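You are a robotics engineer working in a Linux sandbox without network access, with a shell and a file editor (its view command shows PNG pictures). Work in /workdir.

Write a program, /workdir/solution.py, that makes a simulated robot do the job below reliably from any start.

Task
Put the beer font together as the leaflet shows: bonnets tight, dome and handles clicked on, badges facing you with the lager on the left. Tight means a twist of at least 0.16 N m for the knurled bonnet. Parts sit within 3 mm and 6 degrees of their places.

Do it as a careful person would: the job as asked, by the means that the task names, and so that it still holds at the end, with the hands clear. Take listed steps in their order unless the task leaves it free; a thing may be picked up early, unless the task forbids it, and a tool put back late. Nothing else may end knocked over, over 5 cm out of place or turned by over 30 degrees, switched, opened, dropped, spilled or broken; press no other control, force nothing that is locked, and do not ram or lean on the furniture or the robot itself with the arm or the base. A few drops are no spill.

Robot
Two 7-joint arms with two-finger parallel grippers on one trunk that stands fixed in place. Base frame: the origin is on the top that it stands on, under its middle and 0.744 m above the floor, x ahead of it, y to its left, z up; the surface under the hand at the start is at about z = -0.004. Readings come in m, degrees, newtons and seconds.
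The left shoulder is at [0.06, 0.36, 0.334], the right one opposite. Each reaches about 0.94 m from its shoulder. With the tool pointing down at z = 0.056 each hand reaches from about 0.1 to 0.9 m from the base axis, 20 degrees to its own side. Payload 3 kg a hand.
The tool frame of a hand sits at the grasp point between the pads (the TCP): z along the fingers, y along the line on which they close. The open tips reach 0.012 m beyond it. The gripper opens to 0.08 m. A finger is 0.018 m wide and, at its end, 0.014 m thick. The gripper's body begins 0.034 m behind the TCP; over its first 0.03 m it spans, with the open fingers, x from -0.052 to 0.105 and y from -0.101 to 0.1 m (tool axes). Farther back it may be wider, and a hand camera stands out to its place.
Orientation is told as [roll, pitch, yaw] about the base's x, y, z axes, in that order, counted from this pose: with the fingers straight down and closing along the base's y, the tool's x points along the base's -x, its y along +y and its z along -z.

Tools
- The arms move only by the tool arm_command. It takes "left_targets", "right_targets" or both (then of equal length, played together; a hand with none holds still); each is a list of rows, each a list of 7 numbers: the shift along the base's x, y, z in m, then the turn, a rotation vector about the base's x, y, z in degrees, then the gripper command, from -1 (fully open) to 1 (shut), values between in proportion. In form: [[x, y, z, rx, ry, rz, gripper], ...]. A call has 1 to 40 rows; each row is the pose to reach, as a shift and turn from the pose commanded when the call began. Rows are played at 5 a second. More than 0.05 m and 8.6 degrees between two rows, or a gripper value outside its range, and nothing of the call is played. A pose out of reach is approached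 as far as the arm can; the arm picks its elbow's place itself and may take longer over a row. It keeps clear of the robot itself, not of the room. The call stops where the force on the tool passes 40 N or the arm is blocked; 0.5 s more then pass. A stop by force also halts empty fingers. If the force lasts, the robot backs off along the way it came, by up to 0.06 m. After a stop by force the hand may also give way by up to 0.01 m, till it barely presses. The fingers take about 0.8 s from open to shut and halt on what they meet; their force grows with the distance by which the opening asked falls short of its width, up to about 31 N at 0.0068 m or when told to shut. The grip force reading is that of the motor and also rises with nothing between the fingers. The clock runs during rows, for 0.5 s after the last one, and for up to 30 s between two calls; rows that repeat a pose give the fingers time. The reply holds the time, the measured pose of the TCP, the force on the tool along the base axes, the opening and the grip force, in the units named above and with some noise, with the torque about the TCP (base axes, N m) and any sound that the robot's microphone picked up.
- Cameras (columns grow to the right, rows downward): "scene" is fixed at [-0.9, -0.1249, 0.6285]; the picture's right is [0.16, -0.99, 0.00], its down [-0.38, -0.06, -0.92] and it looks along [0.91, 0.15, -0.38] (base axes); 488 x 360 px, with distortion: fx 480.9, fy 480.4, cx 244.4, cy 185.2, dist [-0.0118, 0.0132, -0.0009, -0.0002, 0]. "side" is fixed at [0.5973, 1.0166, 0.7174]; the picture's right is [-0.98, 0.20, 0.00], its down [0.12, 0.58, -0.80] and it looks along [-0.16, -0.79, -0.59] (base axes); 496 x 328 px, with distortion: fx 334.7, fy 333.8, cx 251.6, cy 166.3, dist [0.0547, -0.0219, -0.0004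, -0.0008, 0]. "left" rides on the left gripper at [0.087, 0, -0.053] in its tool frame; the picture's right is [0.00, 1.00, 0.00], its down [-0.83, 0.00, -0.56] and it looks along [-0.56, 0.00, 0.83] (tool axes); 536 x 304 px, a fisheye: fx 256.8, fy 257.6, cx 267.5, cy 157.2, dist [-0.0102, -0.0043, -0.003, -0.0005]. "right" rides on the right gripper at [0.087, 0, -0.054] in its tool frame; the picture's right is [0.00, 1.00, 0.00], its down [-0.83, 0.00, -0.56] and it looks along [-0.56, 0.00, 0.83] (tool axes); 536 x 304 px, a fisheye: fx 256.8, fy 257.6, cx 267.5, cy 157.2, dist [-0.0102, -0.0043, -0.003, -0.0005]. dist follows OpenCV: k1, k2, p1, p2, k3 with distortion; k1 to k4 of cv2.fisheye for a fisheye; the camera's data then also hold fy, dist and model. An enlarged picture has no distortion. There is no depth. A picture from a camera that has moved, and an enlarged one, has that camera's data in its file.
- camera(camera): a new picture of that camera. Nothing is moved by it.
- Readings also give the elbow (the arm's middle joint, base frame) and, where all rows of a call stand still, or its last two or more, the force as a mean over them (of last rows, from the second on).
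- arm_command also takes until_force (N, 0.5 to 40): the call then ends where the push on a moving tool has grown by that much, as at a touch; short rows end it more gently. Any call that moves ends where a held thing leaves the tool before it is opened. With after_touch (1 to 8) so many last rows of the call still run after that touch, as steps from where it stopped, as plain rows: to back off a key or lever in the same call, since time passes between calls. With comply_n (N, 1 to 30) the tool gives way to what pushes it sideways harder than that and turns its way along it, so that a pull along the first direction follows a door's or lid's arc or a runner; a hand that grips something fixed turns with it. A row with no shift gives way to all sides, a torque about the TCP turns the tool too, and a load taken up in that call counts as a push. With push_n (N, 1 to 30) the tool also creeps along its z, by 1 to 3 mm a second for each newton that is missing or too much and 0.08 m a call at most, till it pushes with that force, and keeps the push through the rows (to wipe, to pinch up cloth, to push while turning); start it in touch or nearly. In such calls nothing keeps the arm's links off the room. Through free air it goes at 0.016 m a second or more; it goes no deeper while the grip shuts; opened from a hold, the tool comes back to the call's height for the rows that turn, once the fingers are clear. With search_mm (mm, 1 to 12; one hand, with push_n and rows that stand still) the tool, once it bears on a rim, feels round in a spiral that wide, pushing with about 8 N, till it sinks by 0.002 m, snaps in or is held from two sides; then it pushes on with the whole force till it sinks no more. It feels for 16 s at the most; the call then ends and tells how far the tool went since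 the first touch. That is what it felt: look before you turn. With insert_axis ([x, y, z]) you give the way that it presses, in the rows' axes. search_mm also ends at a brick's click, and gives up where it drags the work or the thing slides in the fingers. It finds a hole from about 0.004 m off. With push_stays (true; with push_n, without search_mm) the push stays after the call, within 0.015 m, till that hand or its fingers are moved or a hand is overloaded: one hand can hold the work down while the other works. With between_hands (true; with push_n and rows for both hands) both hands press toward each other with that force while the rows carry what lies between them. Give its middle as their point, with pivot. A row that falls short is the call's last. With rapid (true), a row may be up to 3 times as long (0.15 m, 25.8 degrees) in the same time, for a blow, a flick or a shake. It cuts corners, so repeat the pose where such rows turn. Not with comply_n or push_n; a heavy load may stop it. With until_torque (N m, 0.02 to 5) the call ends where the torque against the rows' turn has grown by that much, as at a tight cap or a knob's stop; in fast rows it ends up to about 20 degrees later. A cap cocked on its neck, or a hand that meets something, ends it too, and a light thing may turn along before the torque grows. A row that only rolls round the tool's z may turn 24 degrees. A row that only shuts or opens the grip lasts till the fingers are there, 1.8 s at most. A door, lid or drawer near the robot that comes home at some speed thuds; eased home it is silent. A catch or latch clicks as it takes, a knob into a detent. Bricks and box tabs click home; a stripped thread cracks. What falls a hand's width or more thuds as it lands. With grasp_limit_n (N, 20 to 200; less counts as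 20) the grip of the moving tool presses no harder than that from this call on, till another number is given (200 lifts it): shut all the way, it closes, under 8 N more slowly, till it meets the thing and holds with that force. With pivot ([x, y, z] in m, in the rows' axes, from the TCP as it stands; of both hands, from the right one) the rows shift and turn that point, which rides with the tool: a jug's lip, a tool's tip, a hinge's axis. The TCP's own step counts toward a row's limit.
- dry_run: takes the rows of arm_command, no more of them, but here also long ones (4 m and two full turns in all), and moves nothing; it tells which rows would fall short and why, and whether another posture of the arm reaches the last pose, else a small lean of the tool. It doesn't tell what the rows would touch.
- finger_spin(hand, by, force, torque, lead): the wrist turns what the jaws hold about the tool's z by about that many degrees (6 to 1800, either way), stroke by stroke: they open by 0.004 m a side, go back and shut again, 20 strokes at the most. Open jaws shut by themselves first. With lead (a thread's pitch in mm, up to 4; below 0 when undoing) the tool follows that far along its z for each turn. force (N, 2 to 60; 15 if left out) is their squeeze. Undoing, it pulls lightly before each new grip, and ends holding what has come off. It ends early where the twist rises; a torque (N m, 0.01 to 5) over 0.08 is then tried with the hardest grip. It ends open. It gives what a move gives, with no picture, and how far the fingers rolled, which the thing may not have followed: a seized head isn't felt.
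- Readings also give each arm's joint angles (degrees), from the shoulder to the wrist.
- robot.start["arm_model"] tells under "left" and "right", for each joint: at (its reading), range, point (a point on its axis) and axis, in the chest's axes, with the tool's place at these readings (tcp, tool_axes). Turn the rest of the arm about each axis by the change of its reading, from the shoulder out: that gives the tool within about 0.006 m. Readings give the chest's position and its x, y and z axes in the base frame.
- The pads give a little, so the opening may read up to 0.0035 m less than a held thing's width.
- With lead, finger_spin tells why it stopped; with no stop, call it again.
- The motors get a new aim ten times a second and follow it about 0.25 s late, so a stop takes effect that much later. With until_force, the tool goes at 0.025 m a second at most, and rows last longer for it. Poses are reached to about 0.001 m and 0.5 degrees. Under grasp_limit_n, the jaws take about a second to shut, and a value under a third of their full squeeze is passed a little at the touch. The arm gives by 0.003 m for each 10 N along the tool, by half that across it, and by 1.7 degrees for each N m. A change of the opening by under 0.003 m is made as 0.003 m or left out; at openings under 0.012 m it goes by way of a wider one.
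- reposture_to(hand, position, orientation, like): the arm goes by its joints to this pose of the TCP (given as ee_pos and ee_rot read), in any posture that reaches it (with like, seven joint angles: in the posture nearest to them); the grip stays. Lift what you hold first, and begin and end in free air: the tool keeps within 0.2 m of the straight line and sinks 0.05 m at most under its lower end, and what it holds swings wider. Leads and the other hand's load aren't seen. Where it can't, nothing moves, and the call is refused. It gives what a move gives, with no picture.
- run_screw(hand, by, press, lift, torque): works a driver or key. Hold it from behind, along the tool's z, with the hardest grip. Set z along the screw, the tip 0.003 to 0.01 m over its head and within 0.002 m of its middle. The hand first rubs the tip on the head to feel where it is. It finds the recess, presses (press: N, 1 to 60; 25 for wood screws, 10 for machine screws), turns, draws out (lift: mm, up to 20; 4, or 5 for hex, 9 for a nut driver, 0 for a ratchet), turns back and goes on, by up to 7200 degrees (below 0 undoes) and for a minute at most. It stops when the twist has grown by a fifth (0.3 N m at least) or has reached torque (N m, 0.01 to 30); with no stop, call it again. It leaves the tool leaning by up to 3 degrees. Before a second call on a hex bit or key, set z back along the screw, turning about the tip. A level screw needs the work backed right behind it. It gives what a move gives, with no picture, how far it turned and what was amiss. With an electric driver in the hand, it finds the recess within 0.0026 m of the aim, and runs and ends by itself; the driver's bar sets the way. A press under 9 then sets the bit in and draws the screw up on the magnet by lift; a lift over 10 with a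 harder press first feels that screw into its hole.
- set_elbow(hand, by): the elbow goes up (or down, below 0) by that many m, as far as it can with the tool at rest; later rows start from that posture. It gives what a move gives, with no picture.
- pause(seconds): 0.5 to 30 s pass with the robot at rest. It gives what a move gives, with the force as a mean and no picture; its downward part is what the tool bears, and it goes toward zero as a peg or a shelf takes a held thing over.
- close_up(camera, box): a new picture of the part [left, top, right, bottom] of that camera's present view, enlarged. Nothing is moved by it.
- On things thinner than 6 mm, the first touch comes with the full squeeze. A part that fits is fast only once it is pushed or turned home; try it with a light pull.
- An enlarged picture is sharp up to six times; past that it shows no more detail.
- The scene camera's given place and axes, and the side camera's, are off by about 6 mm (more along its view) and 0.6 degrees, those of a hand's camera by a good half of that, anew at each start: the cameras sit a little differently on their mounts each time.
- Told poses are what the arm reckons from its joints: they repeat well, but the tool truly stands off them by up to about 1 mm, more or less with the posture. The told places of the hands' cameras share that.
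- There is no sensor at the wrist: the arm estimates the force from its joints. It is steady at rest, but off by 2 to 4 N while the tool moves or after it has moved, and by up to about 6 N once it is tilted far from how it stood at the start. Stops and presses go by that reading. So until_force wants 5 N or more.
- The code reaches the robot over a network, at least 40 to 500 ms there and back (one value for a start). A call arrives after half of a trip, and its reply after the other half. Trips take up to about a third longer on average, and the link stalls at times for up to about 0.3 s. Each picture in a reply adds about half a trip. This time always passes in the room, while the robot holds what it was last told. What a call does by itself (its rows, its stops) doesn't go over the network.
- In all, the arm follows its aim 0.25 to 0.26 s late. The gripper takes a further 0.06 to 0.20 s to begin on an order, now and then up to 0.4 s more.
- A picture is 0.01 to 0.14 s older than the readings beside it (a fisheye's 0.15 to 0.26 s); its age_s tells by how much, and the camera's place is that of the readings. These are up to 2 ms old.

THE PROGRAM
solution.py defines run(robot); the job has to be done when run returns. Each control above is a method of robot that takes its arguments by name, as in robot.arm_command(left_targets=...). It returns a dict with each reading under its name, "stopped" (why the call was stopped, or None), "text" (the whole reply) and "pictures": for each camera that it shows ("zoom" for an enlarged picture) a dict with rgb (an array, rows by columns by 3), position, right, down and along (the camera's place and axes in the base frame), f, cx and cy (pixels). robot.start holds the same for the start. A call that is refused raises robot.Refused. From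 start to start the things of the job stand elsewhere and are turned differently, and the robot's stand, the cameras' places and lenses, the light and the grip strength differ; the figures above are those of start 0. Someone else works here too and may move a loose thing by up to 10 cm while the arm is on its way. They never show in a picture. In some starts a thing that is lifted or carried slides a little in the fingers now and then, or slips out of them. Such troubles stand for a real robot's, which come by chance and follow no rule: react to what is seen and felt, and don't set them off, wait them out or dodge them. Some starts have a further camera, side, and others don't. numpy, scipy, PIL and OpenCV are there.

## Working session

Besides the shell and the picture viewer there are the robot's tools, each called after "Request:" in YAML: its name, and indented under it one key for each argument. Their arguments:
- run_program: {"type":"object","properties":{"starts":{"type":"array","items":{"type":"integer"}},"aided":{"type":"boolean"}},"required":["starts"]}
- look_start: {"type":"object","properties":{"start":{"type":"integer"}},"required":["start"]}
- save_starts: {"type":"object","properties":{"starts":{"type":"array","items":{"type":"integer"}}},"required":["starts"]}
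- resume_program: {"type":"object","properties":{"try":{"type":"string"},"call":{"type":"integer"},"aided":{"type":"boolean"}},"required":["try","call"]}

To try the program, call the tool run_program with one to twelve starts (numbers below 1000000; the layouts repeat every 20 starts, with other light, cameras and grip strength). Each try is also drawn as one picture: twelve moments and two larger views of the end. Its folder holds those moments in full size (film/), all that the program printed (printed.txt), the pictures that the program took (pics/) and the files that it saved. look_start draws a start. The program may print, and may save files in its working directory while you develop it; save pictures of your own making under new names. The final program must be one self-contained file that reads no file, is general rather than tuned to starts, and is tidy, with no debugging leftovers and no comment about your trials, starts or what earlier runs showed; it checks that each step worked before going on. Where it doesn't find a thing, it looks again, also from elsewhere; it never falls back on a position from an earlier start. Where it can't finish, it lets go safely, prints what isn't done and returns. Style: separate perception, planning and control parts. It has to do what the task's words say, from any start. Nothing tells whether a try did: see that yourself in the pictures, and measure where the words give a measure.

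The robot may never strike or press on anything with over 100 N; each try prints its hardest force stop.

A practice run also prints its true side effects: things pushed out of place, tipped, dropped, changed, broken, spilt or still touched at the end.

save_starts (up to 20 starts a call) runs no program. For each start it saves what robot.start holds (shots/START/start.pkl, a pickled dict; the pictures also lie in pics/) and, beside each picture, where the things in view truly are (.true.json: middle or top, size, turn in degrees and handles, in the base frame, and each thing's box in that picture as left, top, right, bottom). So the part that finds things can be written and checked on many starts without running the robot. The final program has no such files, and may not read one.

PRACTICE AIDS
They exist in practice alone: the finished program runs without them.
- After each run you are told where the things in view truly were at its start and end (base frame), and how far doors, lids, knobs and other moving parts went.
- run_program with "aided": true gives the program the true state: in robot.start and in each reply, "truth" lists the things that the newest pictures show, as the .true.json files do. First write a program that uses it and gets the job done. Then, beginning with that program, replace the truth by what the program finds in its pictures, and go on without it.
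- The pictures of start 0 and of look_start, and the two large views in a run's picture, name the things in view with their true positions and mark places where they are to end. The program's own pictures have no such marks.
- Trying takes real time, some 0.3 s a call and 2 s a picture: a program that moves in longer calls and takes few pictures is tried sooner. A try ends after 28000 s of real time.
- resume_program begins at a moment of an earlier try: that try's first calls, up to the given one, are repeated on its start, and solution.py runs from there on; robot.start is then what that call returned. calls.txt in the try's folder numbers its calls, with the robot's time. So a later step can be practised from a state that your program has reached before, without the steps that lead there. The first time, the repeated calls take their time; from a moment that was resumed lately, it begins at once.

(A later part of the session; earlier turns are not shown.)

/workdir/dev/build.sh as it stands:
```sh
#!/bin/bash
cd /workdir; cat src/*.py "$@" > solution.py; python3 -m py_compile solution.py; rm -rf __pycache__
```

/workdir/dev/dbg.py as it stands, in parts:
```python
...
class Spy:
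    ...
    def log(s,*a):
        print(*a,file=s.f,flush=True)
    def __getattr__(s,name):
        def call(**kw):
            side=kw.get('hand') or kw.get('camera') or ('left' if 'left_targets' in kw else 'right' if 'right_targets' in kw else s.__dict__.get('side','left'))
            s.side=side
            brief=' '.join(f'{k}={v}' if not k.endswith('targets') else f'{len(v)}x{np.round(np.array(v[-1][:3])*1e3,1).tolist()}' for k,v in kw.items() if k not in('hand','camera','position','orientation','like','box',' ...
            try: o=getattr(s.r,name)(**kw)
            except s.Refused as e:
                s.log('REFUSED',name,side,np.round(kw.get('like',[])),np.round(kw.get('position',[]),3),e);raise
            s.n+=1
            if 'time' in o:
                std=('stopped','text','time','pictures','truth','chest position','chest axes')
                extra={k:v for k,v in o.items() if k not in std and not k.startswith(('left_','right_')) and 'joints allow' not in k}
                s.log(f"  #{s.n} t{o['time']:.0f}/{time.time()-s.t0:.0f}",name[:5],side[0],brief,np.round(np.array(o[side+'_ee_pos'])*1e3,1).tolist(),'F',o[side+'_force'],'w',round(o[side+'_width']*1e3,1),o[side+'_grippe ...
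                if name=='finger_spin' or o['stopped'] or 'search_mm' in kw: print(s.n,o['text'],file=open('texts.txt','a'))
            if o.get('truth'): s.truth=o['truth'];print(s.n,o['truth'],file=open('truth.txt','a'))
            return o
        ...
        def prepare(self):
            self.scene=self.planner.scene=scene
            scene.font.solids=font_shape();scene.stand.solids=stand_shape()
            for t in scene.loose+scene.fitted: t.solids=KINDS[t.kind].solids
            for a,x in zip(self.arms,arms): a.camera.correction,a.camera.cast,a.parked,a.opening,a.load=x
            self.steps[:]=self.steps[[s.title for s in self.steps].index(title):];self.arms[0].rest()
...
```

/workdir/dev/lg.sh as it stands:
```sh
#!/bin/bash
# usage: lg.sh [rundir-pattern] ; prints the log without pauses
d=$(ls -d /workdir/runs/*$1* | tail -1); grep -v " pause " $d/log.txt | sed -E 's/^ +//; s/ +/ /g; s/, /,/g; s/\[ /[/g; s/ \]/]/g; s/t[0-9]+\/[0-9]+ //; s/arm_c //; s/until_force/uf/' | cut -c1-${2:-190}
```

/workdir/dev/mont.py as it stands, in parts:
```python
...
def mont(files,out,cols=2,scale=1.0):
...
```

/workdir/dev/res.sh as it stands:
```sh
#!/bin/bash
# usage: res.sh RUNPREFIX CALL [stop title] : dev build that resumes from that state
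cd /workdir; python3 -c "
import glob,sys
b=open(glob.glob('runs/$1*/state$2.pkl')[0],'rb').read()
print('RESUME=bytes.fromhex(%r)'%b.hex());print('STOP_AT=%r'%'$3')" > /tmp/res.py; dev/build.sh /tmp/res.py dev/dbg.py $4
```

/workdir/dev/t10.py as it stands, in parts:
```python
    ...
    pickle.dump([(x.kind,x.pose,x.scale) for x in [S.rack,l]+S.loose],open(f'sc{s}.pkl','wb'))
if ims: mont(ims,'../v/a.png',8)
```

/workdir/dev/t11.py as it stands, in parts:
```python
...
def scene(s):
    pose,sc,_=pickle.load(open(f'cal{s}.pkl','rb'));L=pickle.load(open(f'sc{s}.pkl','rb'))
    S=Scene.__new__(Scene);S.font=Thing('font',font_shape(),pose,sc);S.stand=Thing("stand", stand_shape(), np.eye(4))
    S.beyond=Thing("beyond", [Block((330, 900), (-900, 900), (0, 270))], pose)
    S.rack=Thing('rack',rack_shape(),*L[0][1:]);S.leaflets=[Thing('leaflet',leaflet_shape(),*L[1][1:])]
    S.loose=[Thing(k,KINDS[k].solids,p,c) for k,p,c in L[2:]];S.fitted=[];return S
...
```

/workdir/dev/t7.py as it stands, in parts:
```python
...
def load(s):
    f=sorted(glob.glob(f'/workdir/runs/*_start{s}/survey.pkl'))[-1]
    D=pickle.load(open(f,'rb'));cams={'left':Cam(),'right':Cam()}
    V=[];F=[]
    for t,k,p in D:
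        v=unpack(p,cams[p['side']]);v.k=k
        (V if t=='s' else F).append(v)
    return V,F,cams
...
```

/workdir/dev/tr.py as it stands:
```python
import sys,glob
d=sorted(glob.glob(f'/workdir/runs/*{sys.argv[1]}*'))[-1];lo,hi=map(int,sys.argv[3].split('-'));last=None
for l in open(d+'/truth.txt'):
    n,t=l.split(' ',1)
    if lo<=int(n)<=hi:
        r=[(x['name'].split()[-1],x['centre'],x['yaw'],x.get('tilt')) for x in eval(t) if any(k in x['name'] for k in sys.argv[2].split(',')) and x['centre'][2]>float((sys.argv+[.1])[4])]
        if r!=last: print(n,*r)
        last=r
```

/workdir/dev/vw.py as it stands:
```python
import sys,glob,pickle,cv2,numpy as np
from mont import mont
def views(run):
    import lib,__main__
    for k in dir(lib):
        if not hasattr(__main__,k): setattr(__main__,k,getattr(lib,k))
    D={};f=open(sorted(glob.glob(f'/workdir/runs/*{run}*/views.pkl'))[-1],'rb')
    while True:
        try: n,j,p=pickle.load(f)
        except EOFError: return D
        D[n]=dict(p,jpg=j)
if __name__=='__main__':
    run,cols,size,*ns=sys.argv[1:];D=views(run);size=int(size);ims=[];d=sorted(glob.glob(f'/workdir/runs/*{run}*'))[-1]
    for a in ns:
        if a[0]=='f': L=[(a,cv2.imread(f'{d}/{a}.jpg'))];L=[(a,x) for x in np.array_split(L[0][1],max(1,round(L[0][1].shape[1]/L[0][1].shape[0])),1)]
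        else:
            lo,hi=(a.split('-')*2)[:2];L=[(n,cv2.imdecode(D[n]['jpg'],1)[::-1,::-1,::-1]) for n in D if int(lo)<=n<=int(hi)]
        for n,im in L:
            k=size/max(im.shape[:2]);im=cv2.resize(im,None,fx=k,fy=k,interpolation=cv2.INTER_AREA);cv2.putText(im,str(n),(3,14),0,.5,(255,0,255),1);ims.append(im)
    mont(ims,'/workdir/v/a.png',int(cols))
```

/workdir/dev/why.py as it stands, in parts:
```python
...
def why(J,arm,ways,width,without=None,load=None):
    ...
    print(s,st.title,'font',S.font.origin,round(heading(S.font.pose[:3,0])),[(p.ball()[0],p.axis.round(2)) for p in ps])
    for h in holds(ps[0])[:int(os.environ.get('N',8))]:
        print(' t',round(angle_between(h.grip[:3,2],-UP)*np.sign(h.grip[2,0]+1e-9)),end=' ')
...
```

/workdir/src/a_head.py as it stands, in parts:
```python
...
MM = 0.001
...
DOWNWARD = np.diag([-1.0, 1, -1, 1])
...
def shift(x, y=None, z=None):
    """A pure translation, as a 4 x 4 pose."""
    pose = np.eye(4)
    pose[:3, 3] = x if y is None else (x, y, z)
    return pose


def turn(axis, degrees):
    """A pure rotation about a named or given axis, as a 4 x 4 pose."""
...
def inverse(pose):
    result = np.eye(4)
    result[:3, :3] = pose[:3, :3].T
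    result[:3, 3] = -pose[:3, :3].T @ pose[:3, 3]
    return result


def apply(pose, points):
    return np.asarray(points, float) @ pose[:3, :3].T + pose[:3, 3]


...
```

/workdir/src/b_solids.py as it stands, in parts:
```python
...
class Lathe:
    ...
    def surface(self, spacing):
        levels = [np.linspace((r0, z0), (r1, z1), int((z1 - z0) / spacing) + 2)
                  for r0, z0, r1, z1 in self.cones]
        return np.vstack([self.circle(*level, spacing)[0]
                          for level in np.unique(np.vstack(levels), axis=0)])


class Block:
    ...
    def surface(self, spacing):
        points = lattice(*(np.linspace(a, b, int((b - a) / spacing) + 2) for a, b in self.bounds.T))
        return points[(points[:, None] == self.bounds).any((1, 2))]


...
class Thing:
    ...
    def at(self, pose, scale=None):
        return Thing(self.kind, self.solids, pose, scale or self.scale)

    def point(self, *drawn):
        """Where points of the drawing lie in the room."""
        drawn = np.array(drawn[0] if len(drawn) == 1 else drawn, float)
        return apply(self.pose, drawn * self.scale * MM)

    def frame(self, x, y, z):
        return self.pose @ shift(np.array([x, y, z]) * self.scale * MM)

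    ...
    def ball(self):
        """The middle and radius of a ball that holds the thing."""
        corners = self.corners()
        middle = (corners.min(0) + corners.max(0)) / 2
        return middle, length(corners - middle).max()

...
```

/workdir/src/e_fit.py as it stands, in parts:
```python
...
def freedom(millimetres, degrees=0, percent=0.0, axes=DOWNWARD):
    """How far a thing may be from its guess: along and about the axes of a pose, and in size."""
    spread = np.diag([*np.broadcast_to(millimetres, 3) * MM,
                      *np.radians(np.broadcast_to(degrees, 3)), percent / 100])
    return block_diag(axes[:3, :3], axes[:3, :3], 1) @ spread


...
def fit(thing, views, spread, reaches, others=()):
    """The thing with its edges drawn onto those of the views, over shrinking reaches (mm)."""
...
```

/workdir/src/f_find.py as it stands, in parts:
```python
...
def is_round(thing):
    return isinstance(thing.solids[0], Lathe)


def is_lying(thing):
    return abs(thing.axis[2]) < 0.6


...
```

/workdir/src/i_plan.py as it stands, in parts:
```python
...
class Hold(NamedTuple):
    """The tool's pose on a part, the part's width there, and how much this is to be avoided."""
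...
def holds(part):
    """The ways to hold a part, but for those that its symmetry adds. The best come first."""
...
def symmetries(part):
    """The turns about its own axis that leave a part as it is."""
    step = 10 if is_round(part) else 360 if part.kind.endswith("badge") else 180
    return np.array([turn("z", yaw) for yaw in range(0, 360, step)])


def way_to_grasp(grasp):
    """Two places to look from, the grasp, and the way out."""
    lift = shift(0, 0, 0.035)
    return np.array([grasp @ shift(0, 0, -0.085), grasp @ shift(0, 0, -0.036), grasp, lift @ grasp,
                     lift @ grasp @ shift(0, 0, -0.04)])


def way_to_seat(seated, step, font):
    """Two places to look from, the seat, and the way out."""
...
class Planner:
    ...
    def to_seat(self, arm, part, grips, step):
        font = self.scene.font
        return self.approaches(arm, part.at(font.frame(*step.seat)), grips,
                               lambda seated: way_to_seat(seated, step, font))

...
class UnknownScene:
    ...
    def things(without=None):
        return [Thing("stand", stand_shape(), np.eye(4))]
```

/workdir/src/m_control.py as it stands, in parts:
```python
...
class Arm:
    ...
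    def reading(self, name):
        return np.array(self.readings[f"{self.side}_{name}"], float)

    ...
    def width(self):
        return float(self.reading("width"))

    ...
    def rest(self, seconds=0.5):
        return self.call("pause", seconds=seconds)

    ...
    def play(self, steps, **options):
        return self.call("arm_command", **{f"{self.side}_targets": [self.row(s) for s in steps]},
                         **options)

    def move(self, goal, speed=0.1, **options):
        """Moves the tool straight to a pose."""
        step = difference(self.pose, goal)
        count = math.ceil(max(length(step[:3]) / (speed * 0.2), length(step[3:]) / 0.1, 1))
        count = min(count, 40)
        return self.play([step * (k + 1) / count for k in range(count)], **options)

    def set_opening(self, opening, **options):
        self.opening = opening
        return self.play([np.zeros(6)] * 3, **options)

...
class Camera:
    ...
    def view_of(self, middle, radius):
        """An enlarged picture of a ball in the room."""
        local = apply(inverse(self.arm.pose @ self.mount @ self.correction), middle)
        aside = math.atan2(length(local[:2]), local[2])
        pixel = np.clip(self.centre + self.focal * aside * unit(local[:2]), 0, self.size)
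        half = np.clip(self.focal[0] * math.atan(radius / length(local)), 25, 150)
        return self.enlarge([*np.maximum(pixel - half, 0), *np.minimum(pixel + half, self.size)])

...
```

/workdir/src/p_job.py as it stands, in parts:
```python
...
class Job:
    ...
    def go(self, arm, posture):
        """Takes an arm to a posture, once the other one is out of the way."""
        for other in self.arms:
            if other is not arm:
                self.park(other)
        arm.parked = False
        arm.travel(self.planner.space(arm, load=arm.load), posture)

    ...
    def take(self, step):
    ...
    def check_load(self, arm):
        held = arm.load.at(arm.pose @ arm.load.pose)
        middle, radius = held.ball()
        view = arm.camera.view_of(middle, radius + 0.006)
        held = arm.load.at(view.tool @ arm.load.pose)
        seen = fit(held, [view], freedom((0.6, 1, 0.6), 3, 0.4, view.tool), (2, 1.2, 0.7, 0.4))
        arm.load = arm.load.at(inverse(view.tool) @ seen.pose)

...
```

View /workdir/v/a.png

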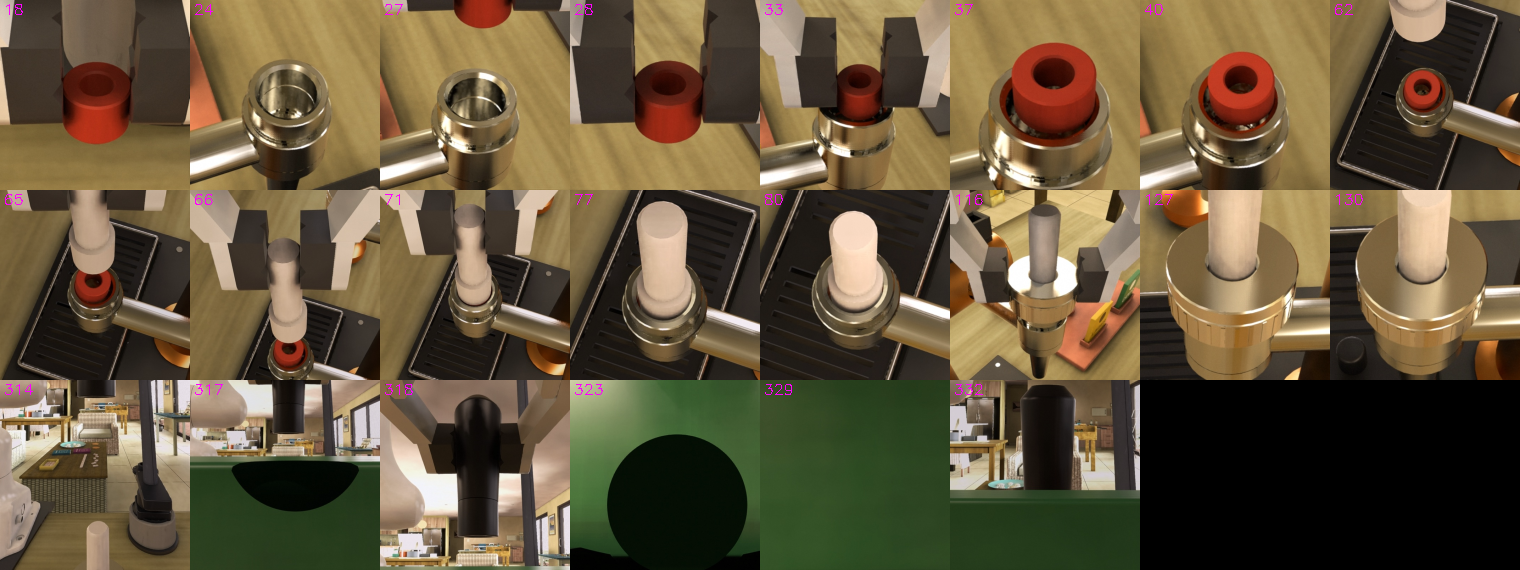

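```bash
cd /workdir; sed -i "s/ and 'joints allow' not in k}/ and 'joints allow' not in k and not k.startswith('stopped in')}/" dev/dbg.py; cat > dev/x1.py <<'E'
def _run(robot):
    job=Job(robot);job.prepare();arm=job.arms[0];S=robot
    def tr(k): S.log('TRUE',[(x['centre'],x['yaw'],x.get('tilt')) for x in S.truth if k in x['name'] and x['centre'][2]>.1])
    arm.set_opening(0.046)
    g=arm.pose;g[:3,3]=[.3156,.0314,.2008];g[:3,:3]=(turn('z',130)@DOWNWARD)[:3,:3]
    arm.move(shift(0,0,.06)@g);arm.move(g,.04);arm.rest(1)
    arm.set_opening(0);arm.rest(1);tr('bonnet')
    for k in range(6):
        arm.play([np.array([0,0,0,0,0,-0.05*k]) for k in range(1,4)]+[np.array([0,0,0,0,0,-.15])]*3);tr('bonnet')
        if abs(arm.reading('moment')[2])>0.25: break
    arm.set_opening(0.046);arm.rest()
    for t in (0.25,0.25,0.35,0.5,0.7,1.0):
        arm.call("finger_spin", hand=arm.side, by=360, force=15, torque=t, lead=2);tr('bonnet')
    arm.set_opening(0);arm.rest(1);tr('bonnet')
    for k in range(3):
        arm.play([np.array([0,0,0,0,0,-0.02*k]) for k in range(1,4)]+[np.array([0,0,0,0,0,-.06])]*3);tr('bonnet')
E
dev/res.sh 012_ 266 "" dev/x1.py
```

```text
(no output)
```

Request:
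resume_program:
  try: "012_start9"
  call: 266
  aided: true

```text
start 9: the program ran to its end; ended at 665 s after 26 calls; force stops 0; side effects: ft bonnet1 is still touched; picture: runs/014_start9/film.png
truly, at the start (base frame, m): steel drip tray middle [0.086, 0.193, 0.006], turned -3.0 degrees; black drip grid middle [0.111, -0.199, 0.004], turned 139.0 degrees; red seat seal middle [0.148, -0.035, -0.001], turned 24.0 degrees; white piston middle [0.517, -0.125, 0.018], turned 33.0 degrees; yellow lager badge middle [0.356, -0.247, 0.031], turned -86.0 degrees; red seat seal middle [0.179, 0.02, -0.001], turned 49.0 degrees; white piston middle [0.329, -0.527, 0.018], turned -123.0 degrees; green cider badge middle [0.363, -0.341, 0.031], turned -86.0 degrees; knurled bonnet middle [0.521, 0.076, 0.002], turned 95.0 degrees; black tap handle middle [0.494, -0.197, 0.006], turned -81.0 degrees; knurled bonnet middle [0.397, 0.176, 0.002], turned -92.0 degrees; black tap handle middle [0.423, -0.261, 0.038], turned -86.0 degrees; copper dome cap middle [0.295, 0.166, 0.008], turned -128.0 degrees; font leaflet middle [0.565, 0.367, 0.118], turned -87.0 degrees
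truly, at the end (base frame, m): steel drip tray middle [0.291, -0.029, 0.012], turned -86.0 degrees; black drip grid middle [0.291, -0.028, 0.026], turned -86.0 degrees; red seat seal middle [0.148, -0.035, -0.001], turned 24.0 degrees; white piston middle [0.316, 0.032, 0.201], turned -146.0 degrees; yellow lager badge middle [0.356, -0.247, 0.031], turned -86.0 degrees; white piston middle [0.329, -0.527, 0.018], turned -123.0 degrees; green cider badge middle [0.363, -0.341, 0.031], turned -86.0 degrees; knurled bonnet middle [0.521, 0.076, 0.002], turned 95.0 degrees; black tap handle middle [0.494, -0.197, 0.006], turned -81.0 degrees; knurled bonnet middle [0.315, 0.032, 0.192], turned 105.0 degrees; black tap handle middle [0.423, -0.261, 0.038], turned -86.0 degrees; copper dome cap middle [0.295, 0.166, 0.008], turned -128.0 degrees; font leaflet middle [0.565, 0.367, 0.118], turned -87.0 degrees
```

```bash
cd /workdir; dev/lg.sh "" 260 | tail -n +5
```

```text
TRUE [([0.315,0.032,0.193],119.0,0)]
#8 l 6x[0.0,0.0,0.0] [315.7,31.5,201.0] F [-0.6,0.2,4.8] w 30.7 43.8 M [0.26,0.06,0.11] R [-0.2,0.1,121.3] 
TRUE [([0.315,0.032,0.193],110.0,0)]
#9 l 6x[0.0,0.0,0.0] [315.6,31.5,201.0] F [0.8,0.9,1.9] w 30.7 43.6 M [0.02,0.13,0.09] R [-0.1,0.1,112.5] 
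TRUE [([0.315,0.032,0.193],101.0,0)]
#10 l 6x[0.0,0.0,0.0] [315.4,31.4,201.0] F [-0.2,0.0,2.8] w 30.7 44.5 M [0.2,0.04,0.05] R [-0.1,0.1,104.1] 
TRUE [([0.315,0.032,0.193],93.0,0)]
#11 l 6x[0.0,0.0,0.0] [315.3,31.4,200.9] F [-0.3,-0.7,1.0] w 30.7 44.1 M [0.15,0.03,0.12] R [-0.1,0.1,95.2] 
TRUE [([0.315,0.032,0.193],84.0,0)]
#12 l 6x[0.0,0.0,0.0] [315.2,31.4,200.9] F [-2.6,-0.7,1.1] w 30.7 43.9 M [0.13,0.01,0.1] R [-0.1,0.1,87.0] 
TRUE [([0.315,0.032,0.193],76.0,0)]
#13 l 6x[0.0,0.0,0.0] [315.0,31.4,200.9] F [-2.9,0.3,1.4] w 30.7 43.6 M [0.02,0.06,0.12] R [-0.1,0.1,78.1] 
TRUE [([0.315,0.032,0.193],67.0,0)]
#14 l 3x[0.0,0.0,0.0] [316.0,31.7,200.8] F [-0.5,0.8,-0.5] w 45.5 0.1 M [0.05,-0.02,0.09] R [-0.1,0.1,78.1] 
#16 finge l by=360 force=15 torque=0.25 lead=2 [315.4,32.1,199.6] F [-0.1,0.2,1.0] w 47.6 0.1 M [0.03,0.01,-0.04] R [0.1,-0.3,-179.6] STOP t the wrist rose to the torque asked for EXTRA {'fingers rolled': 311.0,'strokes': 4}
TRUE [([0.315,0.032,0.192],105.0,0)]
#17 finge l by=360 force=15 torque=0.25 lead=2 [315.8,32.0,199.4] F [0.5,-0.9,0.1] w 47.6 0.0 M [0.16,0.04,0.04] R [0.0,-0.3,179.0] STOP t the wrist rose to the torque asked for EXTRA {'fingers rolled': 1.0,'strokes': 2}
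TRUE [([0.315,0.032,0.192],105.0,0)]
#18 finge l by=360 force=15 torque=0.35 lead=2 [315.8,32.0,199.3] F [-0.8,-0.1,1.2] w 47.6 0.0 M [-0.05,-0.21,0.01] R [-0.2,-0.2,-179.9] EXTRA {'fingers rolled': 360.0,'strokes': 3}
TRUE [([0.315,0.032,0.192],105.0,0)]
#19 finge l by=360 force=15 torque=0.5 lead=2 [314.3,30.9,199.3] F [2.6,0.0,0.1] w 47.6 0.0 M [0.02,0.12,0.05] R [-0.4,-0.1,-179.8] EXTRA {'fingers rolled': 360.0,'strokes': 3}
TRUE [([0.315,0.032,0.192],105.0,0)]
#20 finge l by=360 force=15 torque=0.7 lead=2 [315.3,31.3,199.3] F [-1.3,1.9,1.6] w 47.6 0.0 M [-0.19,-0.17,0.04] R [-0.4,-0.1,-179.9] EXTRA {'fingers rolled': 360.0,'strokes': 3}
TRUE [([0.315,0.032,0.192],105.0,0)]
#21 finge l by=360 force=15 torque=1.0 lead=2 [315.9,31.1,199.4] F [0.1,1.0,1.2] w 47.6 0.1 M [-0.02,0.02,0.08] R [-0.1,0.0,-179.8] EXTRA {'fingers rolled': 360.0,'strokes': 3}
TRUE [([0.315,0.032,0.192],105.0,0)]
#22 l 3x[0.0,0.0,0.0] [316.1,32.2,199.1] F [-1.1,2.6,2.2] w 30.4 44.3 M [0.18,-0.08,0.05] R [-0.2,-0.1,-179.7] 
TRUE [([0.315,0.032,0.192],105.0,0)]
#24 l 6x[0.0,0.0,0.0] [316.6,32.2,199.1] F [-2.7,3.6,2.5] w 30.4 43.9 M [0.0,-0.21,0.58] R [-0.2,-0.1,177.9] 
TRUE [([0.315,0.032,0.192],105.0,0)]
#25 l 6x[0.0,0.0,0.0] [316.8,31.9,199.6] F [3.5,0.1,1.1] w 30.7 44.7 M [0.13,-0.04,0.66] R [-0.1,0.1,174.7] 
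TRUE [([0.315,0.032,0.192],105.0,0)]
#26 l 6x[0.0,0.0,0.0] [316.2,31.9,199.3] F [0.7,3.6,2.3] w 30.9 43.8 M [0.08,-0.03,0.63] R [-0.2,0.0,171.0] 
TRUE [([0.315,0.032,0.192],105.0,0)]
```

```bash
cd /workdir; cat > dev/x2.py <<'E'
def _run(robot):
    job=Job(robot);steps=list(job.steps);job.prepare();S=robot;scene=job.scene
    def tr(k): S.log('TRUE',[(x['centre'],x['size'],x.get('tilt')) for x in S.truth if k in x['name'] and x['centre'][2]>.1])
    def over(arm,step):
        hold = Hold(inverse(arm.load.pose), arm.width + 0.002, 0)
        approach = job.planner.to_seat(arm, arm.load, [hold], step)[0]
        job.go(arm, approach.posture)
        target = scene.font.point(*step.seat[:2], step.mouth);views=[]
        for pose in approach.poses[:2]:
            arm.move(pose);views.append(arm.camera.view_of(target,.025));views[-1].hand.append(arm.load.at(arm.pose @ arm.load.pose))
        seat = approach.poses[2] @ arm.load.pose
        job.check_load(arm)
        font = fit(scene.font, views, freedom(1.5, 0.05), (2.5, 1.5, 0.8, 0.5), scene.fitted)
        seat[:3,3]=font.point(*step.seat[:2],step.mouth)
        return seat@inverse(arm.load.pose),font
    step=steps[2];arm=job.take(step);m,font=over(arm,step);S.log('MOUTH',m[:3,3]*1e3)
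    for z in (4,1,0,-1,-2,-3): arm.move(shift(0,0,z*MM)@m,.01);arm.rest();S.log('F',z,arm.reading('force'));tr('seal')
    arm.move(shift(0,0,2*MM)@m,.01);arm.set_opening(.024);tr('seal');arm.move(shift(0,0,.04)@m);tr('seal');arm.load=None
    step=steps[6];arm=job.take(step);m,font=over(arm,step);S.log('MOUTH',m[:3,3]*1e3)
    for z in (4,0,-2,-5,-10): arm.move(shift(0,0,z*MM)@m,.01);arm.rest();S.log('F',z,arm.reading('force'));tr('piston')
    for ax in (0,1):
        for d in (1,2,3,0,-1,-2,-3,0):
            o=np.array([0,0,-10.]);o[ax]=d;arm.move(shift(o*MM)@m,.01);arm.rest();S.log('F',ax,d,(arm.pose-m)[:3,3]*1e3,arm.reading('force'))
E
dev/res.sh 012_ 147 "" dev/x2.py
```

```text
(no output)
```

Request:
resume_program:
  try: "012_start9"
  call: 147
  aided: true

```text
start 9: the program ran to its end; ended at 358 s after 110 calls; force stops 0; side effects: ft piston0 is still touched; picture: runs/015_start9/film.png
truly, at the start (base frame, m): steel drip tray middle [0.086, 0.193, 0.006], turned -3.0 degrees; black drip grid middle [0.111, -0.199, 0.004], turned 139.0 degrees; red seat seal middle [0.148, -0.035, -0.001], turned 24.0 degrees; white piston middle [0.517, -0.125, 0.018], turned 33.0 degrees; yellow lager badge middle [0.356, -0.247, 0.031], turned -86.0 degrees; red seat seal middle [0.179, 0.02, -0.001], turned 49.0 degrees; white piston middle [0.329, -0.527, 0.018], turned -123.0 degrees; green cider badge middle [0.363, -0.341, 0.031], turned -86.0 degrees; knurled bonnet middle [0.521, 0.076, 0.002], turned 95.0 degrees; black tap handle middle [0.494, -0.197, 0.006], turned -81.0 degrees; knurled bonnet middle [0.397, 0.176, 0.002], turned -92.0 degrees; black tap handle middle [0.423, -0.261, 0.038], turned -86.0 degrees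; copper dome cap middle [0.295, 0.166, 0.008], turned -128.0 degrees; font leaflet middle [0.565, 0.367, 0.118], turned -87.0 degrees
truly, at the end (base frame, m): steel drip tray middle [0.291, -0.029, 0.012], turned -86.0 degrees; black drip grid middle [0.291, -0.028, 0.026], turned -86.0 degrees; red seat seal middle [0.148, -0.035, -0.001], turned 24.0 degrees; white piston middle [0.324, -0.085, 0.205], turned -60.0 degrees; yellow lager badge middle [0.356, -0.247, 0.031], turned -86.0 degrees; red seat seal middle [0.315, 0.032, 0.196], turned 170.0 degrees; white piston middle [0.329, -0.527, 0.018], turned -123.0 degrees; green cider badge middle [0.363, -0.341, 0.031], turned -86.0 degrees; knurled bonnet middle [0.521, 0.076, 0.002], turned 95.0 degrees; black tap handle middle [0.494, -0.197, 0.006], turned -81.0 degrees; knurled bonnet middle [0.397, 0.176, 0.002], turned -92.0 degrees; black tap handle middle [0.423, -0.261, 0.038], turned -86.0 degrees; copper dome cap middle [0.295, 0.166, 0.008], turned -128.0 degrees
```

```bash
cd /workdir; dev/lg.sh "" 260 | grep -v "^#" | uniq
```

```text
CHOOSE @1 left seal ('right','tilt',0,0.0,0.09,0.028) 2s
FIT1 inspect seal tool-d [0.52 -0.09 -0.82] [-0.4 0.28 0.85] s1.000 g0.69>0.74 m0.74
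FIT2 check_load seal tool-d [-0.21 -0.44 -0.14] [1.71 -0.62 -0.01] s0.999 g0.53>0.58 
FIT3 check_load seal tool-d [0.04 0.02 0.52] [1.16 -0.12 0.] s0.999 g0.29>0.48 
FIT4 over font tool-d [-1.27 0.57 -0.02] [-0. 0. -0.] s1.000 g0.05>0.36 
MOUTH [315.65 32.84 209.01]
F 4 [-0.5 -0.6 0.8]
TRUE [([0.315,0.032,0.201],[0.015,0.014,0.008],3)]
F 1 [0.2 0.7 0.3]
TRUE [([0.315,0.032,0.199],[0.015,0.014,0.008],3)]
F 0 [-0.4 0.5 -0.1]
TRUE [([0.315,0.032,0.198],[0.015,0.014,0.008],3)]
F -1 [-1.3 1.8 2.1]
TRUE [([0.315,0.032,0.197],[0.015,0.014,0.008],3)]
F -2 [0.8 0.9 3.6]
TRUE [([0.315,0.032,0.197],[0.015,0.014,0.008],3)]
F -3 [-1.2 -0.1 5.8]
TRUE [([0.315,0.032,0.196],[0.015,0.014,0.008],3)]
TRUE [([0.315,0.032,0.196],[0.015,0.014,0.008],2)]
CHOOSE @42 right piston ('right','tilt',0,0.0,0.43,0.025) 1s
FIT5 inspect piston tool-d [-0.46 0.25 -0.87] [-0.29 -0.56 -0.11] s1.000 g0.48>0.66 m0.57
FIT6 check_load piston tool-d [0.92 0.03 -0.22] [-0.01 -1.44 0.] s1.002 g0.37>0.47 
FIT7 check_load piston tool-d [0.06 0.2 -0.27] [0.22 0.29 0.01] s1.002 g0.52>0.48 
FIT8 over font tool-d [-0.13 0.45 -0.67] [-0.03 -0.01 -0.02] s1.000 g0.07>0.57 
MOUTH [324.76 -83.21 236.94]
F 4 [-0.1 0.2 1.]
TRUE [([0.325,-0.083,0.219],[0.015,0.015,0.047],2)]
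F 0 [-0.7 -1.5 1.8]
TRUE [([0.325,-0.083,0.216],[0.015,0.015,0.047],2)]
F -2 [-0.3 -1.3 0.7]
TRUE [([0.325,-0.084,0.213],[0.015,0.015,0.047],2)]
F -5 [-0.7 -1.5 3.7]
TRUE [([0.325,-0.083,0.211],[0.015,0.015,0.047],2)]
F -10 [-1.4 -2.4 4.3]
TRUE [([0.325,-0.083,0.206],[0.015,0.015,0.047],3)]
F 0 1 [0.44 0.21 -10.34] [-1. -2.3 4.5]
F 0 2 [1.24 0.11 -10.44] [-6.2 -0.9 3.2]
F 0 3 [2.04 0.71 -10.54] [-7.6 -0.6 3.5]
F 0 0 [1.44 0.41 -10.44] [-1.5 2. 0.1]
F 0 -1 [0.24 -0.09 -10.14] [1.9 2.3 -0.2]
F 0 -2 [-1.06 -0.79 -9.94] [4.8 0.3 -0.9]
F 0 -3 [-2.26 -0.89 -9.74] [7.2 -1.4 -0.6]
F 0 0 [-1.76 -0.59 -10.04] [1.6 -3.4 2.3]
F 1 1 [-0.26 0.51 -10.14] [-1.6 -6.2 1.8]
F 1 2 [0.14 1.71 -10.14] [0.1 -7.8 2.5]
F 1 3 [0.74 1.91 -10.04] [2. -9.5 2.1]
F 1 0 [0.64 1.91 -10.04] [3.8 -6.2 0.5]
F 1 -1 [-0.26 0.71 -9.74] [5.3 1.3 1.2]
F 1 -2 [-0.66 -1.09 -9.84] [0. 4.4 1.]
F 1 -3 [-0.56 -2.09 -9.54] [-2.1 7.6 1.2]
F 1 0 [-0.56 -1.59 -10.54] [-3.8 2.6 2.6]
```

```bash
cd /workdir; python3 dev/tr.py 013_ seal,piston 74-334 | sed -E "s/\('[a-z]+', \[0.31[567], 0.03[0-9][^)]*\)//g" | uniq -f1; dev/lg.sh 013_ | grep -E "^#(6[3-9]|7[0-4]) " | cut -c1-120; cat > dev/xb.py <<'E'
def setup(robot):
    global job,steps,S,scene
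    job=Job(robot);steps=list(job.steps);job.prepare();S=robot;scene=job.scene
def tr(*ks): S.log('TRUE',[(x['centre'],x.get('tilt')) for k in ks for x in S.truth if k in x['name'] and x['centre'][2]>.1])
def over(arm,step):
        hold = Hold(inverse(arm.load.pose), arm.width + 0.002, 0)
        approach = job.planner.to_seat(arm, arm.load, [hold], step)[0]
        job.go(arm, approach.posture)
        target = scene.font.point(*step.seat[:2], step.mouth);views=[]
        for pose in approach.poses[:2]:
            arm.move(pose);views.append(arm.camera.view_of(target,.025));views[-1].hand.append(arm.load.at(arm.pose @ arm.load.pose))
        seat = approach.poses[2] @ arm.load.pose
        job.check_load(arm)
        font = fit(scene.font, views, freedom(1.5, 0.05), (2.5, 1.5, 0.8, 0.5), scene.fitted)
        seat[:3,3]=font.point(*step.seat[:2],step.mouth)
        return seat@inverse(arm.load.pose),font
E
cat dev/xb.py - > dev/x2.py <<'E'
def _run(robot):
    setup(robot)
    step=steps[2];arm=job.take(step);m,font=over(arm,step);S.log('MOUTH',m[:3,3]*1e3)
    arm.move(shift(0,0,3*MM)@m,.03);tr('seal');arm.set_opening(.024);tr('seal');arm.move(shift(0,0,.04)@m);tr('seal');arm.load=None;arm.camera.view_of(font.point(step.seat),.02);tr('seal')
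    step=steps[5];arm=job.take(step);m,font=over(arm,step);S.log('MOUTH',m[:3,3]*1e3);arm.set_opening(0)
    for z in (4,0,-1,-2,-3): arm.move(shift(0,0,z*MM)@m,.02);arm.rest();S.log('F',z,arm.reading('force'));tr('seal')
    for w in (.010,.013,.016,.024): arm.set_opening(w);S.log('F',arm.width,arm.reading('force'));tr('seal')
    arm.move(shift(0,0,.04)@m);arm.camera.view_of(font.point(step.seat),.02);tr('seal')
E
dev/res.sh 012_ 147 "" dev/x2.py
```

```text
74 ('seal', [0.324, -0.084, 0.18], 96.0, 3)   ('piston', [0.323, -0.083, 0.208], 20.0, 3)
114 ('seal', [0.324, -0.084, 0.18], 97.0, 2)   ('piston', [0.324, -0.084, 0.208], 20.0, 1)
117 ('seal', [0.323, -0.084, 0.177], 60.0, 0)   ('piston', [0.324, -0.084, 0.204], -22.0, 0)
120 ('seal', [0.323, -0.084, 0.177], 59.0, 0)   ('piston', [0.324, -0.084, 0.204], -24.0, 0)
321 ('seal', [0.324, -0.084, 0.176], 59.0, 1)   ('piston', [0.324, -0.084, 0.204], -24.0, 2)
324 ('seal', [0.323, -0.084, 0.174], 60.0, 0)   ('piston', [0.324, -0.084, 0.202], -23.0, 2)
326 ('seal', [0.323, -0.084, 0.174], 60.0, 0)   ('piston', [0.323, -0.084, 0.201], -23.0, 0)
#63 r 2x[-0.2,-0.1,-39.9] [322.7,-81.9,268.1] F [0.8,-0.2,0.0] w 9.9 44.0 M [-0.06,0.14,0.19] R [-0.1,15.8,113.5] 
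#67 r 3x[-0.5,0.8,-26.0] [322.7,-80.5,246.2] F [2.1,-1.2,8.2] w 9.9 43.8 M [0.04,0.03,0.1] R [0.1,15.8,113.6] 
#69 r 15x[-0.6,-0.5,-35.7] uf=7 [321.9,-81.3,238.4] F [-0.3,0.0,1.4] w 9.9 44.2 M [0.02,0.14,-0.03] R [0.0,15.9,113.6] S
#72 r 14x[0.0,0.0,-16.0] uf=24 [322.5,-79.7,230.4] F [-1.2,-4.2,20.6] w 9.9 44.2 M [-0.14,0.08,0.12] R [0.0,16.0,113.6] 
#74 r 3x[0.0,0.0,0.0] [322.4,-79.7,230.4] F [0.1,-0.3,1.4] w 26.0 0.1 M [0.01,0.06,0.1] R [0.1,16.1,113.6] 
```

Request:
resume_program:
  try: "012_start9"
  call: 147
  aided: true

```text
start 9: the program ran to its end; ended at 331 s after 80 calls; force stops 0; side effects: none; picture: runs/016_start9/film.png
truly, at the start (base frame, m): steel drip tray middle [0.086, 0.193, 0.006], turned -3.0 degrees; black drip grid middle [0.111, -0.199, 0.004], turned 139.0 degrees; red seat seal middle [0.148, -0.035, -0.001], turned 24.0 degrees; white piston middle [0.517, -0.125, 0.018], turned 33.0 degrees; yellow lager badge middle [0.356, -0.247, 0.031], turned -86.0 degrees; red seat seal middle [0.179, 0.02, -0.001], turned 49.0 degrees; white piston middle [0.329, -0.527, 0.018], turned -123.0 degrees; green cider badge middle [0.363, -0.341, 0.031], turned -86.0 degrees; knurled bonnet middle [0.521, 0.076, 0.002], turned 95.0 degrees; black tap handle middle [0.494, -0.197, 0.006], turned -81.0 degrees; knurled bonnet middle [0.397, 0.176, 0.002], turned -92.0 degrees; black tap handle middle [0.423, -0.261, 0.038], turned -86.0 degrees; copper dome cap middle [0.295, 0.166, 0.008], turned -128.0 degrees; font leaflet middle [0.565, 0.367, 0.118], turned -87.0 degrees
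truly, at the end (base frame, m): steel drip tray middle [0.291, -0.029, 0.012], turned -86.0 degrees; black drip grid middle [0.291, -0.028, 0.026], turned -86.0 degrees; red seat seal middle [0.323, -0.084, 0.195], turned 140.0 degrees; white piston middle [0.517, -0.125, 0.018], turned 33.0 degrees; yellow lager badge middle [0.356, -0.247, 0.031], turned -86.0 degrees; white piston middle [0.329, -0.527, 0.018], turned -123.0 degrees; green cider badge middle [0.363, -0.341, 0.031], turned -86.0 degrees; knurled bonnet middle [0.521, 0.076, 0.002], turned 95.0 degrees; black tap handle middle [0.494, -0.197, 0.006], turned -81.0 degrees; knurled bonnet middle [0.397, 0.176, 0.002], turned -92.0 degrees; black tap handle middle [0.423, -0.261, 0.038], turned -86.0 degrees; copper dome cap middle [0.295, 0.166, 0.008], turned -128.0 degrees
```

```bash
cd /workdir; dev/lg.sh "" 260 | grep -v "^#\|^FIT" | uniq
```

```text
CHOOSE @1 left seal ('right','tilt',0,0.0,0.09,0.028) 2s
MOUTH [315.55 33.02 208.85]
TRUE [([0.315,0.032,0.201],3)]
TRUE [([0.315,0.032,0.178],15)]
TRUE [([0.315,0.032,0.178],14)]
CHOOSE @32 right seal ('left','tilt',0,0.0,0.07,0.028) 1s
MOUTH [323.39 -83.99 208.05]
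F 4 [0.7 -0.5 0.8]
TRUE [([0.323,-0.086,0.199],0)]
F 0 [-2.6 6.9 10.]
TRUE [([0.323,-0.086,0.197],0)]
F -1 [-4.4 9.6 16.5]
TRUE [([0.323,-0.085,0.197],1)]
F -2 [-3.8 13. 24.8]
TRUE [([0.323,-0.085,0.197],1)]
F -3 [-6.3 20.2 28.6]
TRUE [([0.323,-0.084,0.195],14)]
F 0.0094 [-1. 0. -0.2]
TRUE [([0.323,-0.084,0.195],14)]
F 0.0114 [-0.6 0.1 -0.3]
TRUE [([0.323,-0.084,0.195],14)]
F 0.0156 [-0.9 -0.2 -0.4]
TRUE [([0.323,-0.084,0.195],14)]
F 0.0234 [-0.7 0.1 -0.5]
TRUE [([0.323,-0.084,0.195],14)]
```

```bash
cd /workdir
cd dev; python3 - <<'E'
s=open('why.py').read()
a=s.index("    for h in holds(ps[0])")
s=s[:a]+'''    H=holds(ps[0])
    def agg(rs):
        o={}
        for r in rs:
            for k,v in r.items(): o[k]=o.get(k,0)+v
        o.pop('2:table',0);return dict(sorted(o.items(),key=lambda kv:-kv[1]))
    for arm in J.arms:
        for p in ps: print('  ',arm.side[0],'grasp',agg(why(J,arm,np.array([way_to_grasp(g) for g in (p.pose@symmetries(p)@h.grip)[::1 if is_lying(p) else 2] if g[2,2]<0 and abs(g[2,1])<.4]),h.width,p) for h in H))
        if st.kind in('tray','grid'): print('  ',arm.side[0],'seat',agg(why(J,arm,np.array([way_to_seat(x,st,S.font) for x in S.font.frame(*st.seat)@symmetries(ps[0])@h.grip]),h.width) for h in H))
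'''
s=s.replace("[::1 if is_lying(p) else 2]","[::2 if is_round(p) and not is_lying(p) else 1]")
open('why.py','w').write(s)
E
cat > map.py <<'E'
from t11 import *
ims=[]
for s in map(int,sys.argv[1:]):
    S=scene(s);k=420;im=np.full((400,500,3),255,np.uint8)
    px=lambda P:np.stack([250-P[:,1]*k,310-P[:,0]*k],1).astype(np.int32)
    for t in S.things():
        if t.kind=='beyond':continue
        for so in t.solids:
            cv2.polylines(im,[cv2.convexHull(px(t.point(apply(so.pose,so.surface(8)))))],True,(0,0,200) if t in S.loose else (120,120,120),1)
        if t in S.loose: cv2.putText(im,t.kind[:2],tuple(px(t.ball()[0][None])[0]+5),0,.35,(200,0,0),1)
    cv2.putText(im,str(s),(5,15),0,.6,(0,0,0),1);ims.append(im)
mont(ims,'../v/a.png',3)
E
python3 map.py 0 1 3 6 7 10; python3 why.py "1:left handle" "3:left seal" "7:left piston" "10:left piston" "10:left bonnet" 0:tray 7:tray 0:grid 0:cider| tr -d "'" | sed 's/array//g'
```

```text
1 left handle font [ 0.392 -0.032 -0.005] 1 [(([ 0.496, -0.315,  0.007]), ([-0.98, -0.18,  0.07])), (([ 0.443, -0.156,  0.006]), ([-0.82, -0.56,  0.06]))]
   l grasp {arm: 20, 2:rack: 10, ok: 4}
   l grasp {2:font: 37, 2:rack: 11, 2:tray: 3}
   r grasp {ok: 18, 2:rack: 10, arm: 6}
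   r grasp {2:font: 37, 2:rack: 11, 2:tray: 3}
3 left seal font [ 0.424  0.135 -0.006] -4 [(([ 0.513,  0.38 , -0.001]), ([-0.01, -0.02,  1.  ])), (([ 0.17 ,  0.443, -0.001]), ([-0.  , -0.01,  1.  ]))]
   l grasp {2:leaflet: 89, ok: 14, arm: 4, 0:font: 1}
   l grasp {2:stand: 101, arm: 7}
   r grasp {2:leaflet: 89, arm: 18, 0:font: 1}
   r grasp {2:stand: 74, 2:arm: 27, arm: 7}
7 left piston font [ 0.266  0.068 -0.002] -40 [(([ 0.278, -0.212,  0.025]), ([0., 0., 1.])), (([ 0.14 , -0.215,  0.006]), ([ 0.81, -0.58, -0.06]))]
   l grasp {2:beyond: 77, ok: 61, arm: 59, 0:arm: 20, 2:handle: 15, 0:beyond: 14, 0:font: 13, 0:stand: 8, 0:lager badge: 1, 2:stand: 1, 2:piston: 1}
   l grasp {2:stand: 26}
   r grasp {arm: 80, 2:beyond: 77, ok: 42, 0:stand: 26, 2:handle: 15, 0:beyond: 14, 0:font: 13, 0:lager badge: 1, 2:stand: 1, 2:piston: 1}
   r grasp {2:stand: 26}
10 left piston font [ 0.42   0.022 -0.003] 3 [(([ 0.345, -0.035,  0.011]), ([ 0.05,  0.99, -0.09])), (([ 0.577, -0.146,  0.023]), ([-0.,  0.,  1.]))]
   l grasp {2:font: 114}
   l grasp {arm: 88, 0:beyond: 57, ok: 49, 0:font: 42, 2:beyond: 11, 2:handle: 11, 0:lager badge: 4, 2:rack: 3, 0:cider badge: 2, 4:font: 2, 2:font: 1}
   r grasp {2:font: 114}
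   r grasp {ok: 108, 0:beyond: 57, 0:font: 42, arm: 29, 2:beyond: 11, 2:handle: 11, 0:lager badge: 4, 2:rack: 3, 0:cider badge: 2, 4:font: 2, 2:font: 1}
10 left bonnet font [ 0.42   0.022 -0.003] 3 [(([0.479, 0.156, 0.006]), ([0.01, 0.01, 1.  ])), (([0.405, 0.265, 0.004]), ([0.  , 0.03, 1.  ]))]
   l grasp {2:leaflet: 76, 2:font: 17, 0:font: 12, arm: 3}
   l grasp {ok: 68, arm: 31, 0:font: 8, 2:leaflet: 1}
   r grasp {2:leaflet: 76, 2:font: 17, 0:font: 12, arm: 3}
   r grasp {ok: 79, arm: 20, 0:font: 8, 2:leaflet: 1}
0 drip tray font [ 0.338  0.101 -0.004] -49 [(([0.437, 0.468, 0.008]), ([-0., -0.,  1.]))]
   l grasp {ok: 48, arm: 12}
   l seat {2:font: 52, 1:font: 6, arm: 2}
   r grasp {arm: 60}
   r seat {2:font: 52, 1:font: 6, arm: 2}
7 drip tray font [ 0.266  0.068 -0.002] -40 [(([0.484, 0.402, 0.01 ]), ([0., 0., 1.]))]
   l grasp {ok: 45, arm: 14, 0:leaflet: 1}
   l seat {2:font: 46, 1:font: 7, 0:stand: 4, arm: 2, 0:font: 1}
   r grasp {arm: 59, 0:leaflet: 1}
   r seat {2:font: 46, 0:arm: 6, 1:font: 5, arm: 2, 0:font: 1}
0 drip grid font [ 0.338  0.101 -0.004] -49 [(([-0.06 ,  0.151,  0.005]), ([ 0., -0.,  1.]))]
   l grasp {2:stand: 121, arm: 46, ok: 17, 0:stand: 7, 1:stand: 1}
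   l seat {2:font: 163, arm: 11, 1:font: 6, 0:font: 6, 4:stand: 4, ok: 2}
   r grasp {2:stand: 121, arm: 57, 0:stand: 5, ok: 5, 0:arm: 3, 1:stand: 1}
   r seat {2:font: 163, arm: 11, 1:font: 6, 0:font: 6, 4:arm: 4, 4:stand: 2}
0 cider badge font [ 0.338  0.101 -0.004] -49 [(([ 0.06 , -0.066,  0.033]), ([-0.01,  0.  ,  1.  ]))]
   l grasp {2:stand: 52, ok: 4}
   r grasp {2:stand: 52, ok: 3, arm: 1}
```

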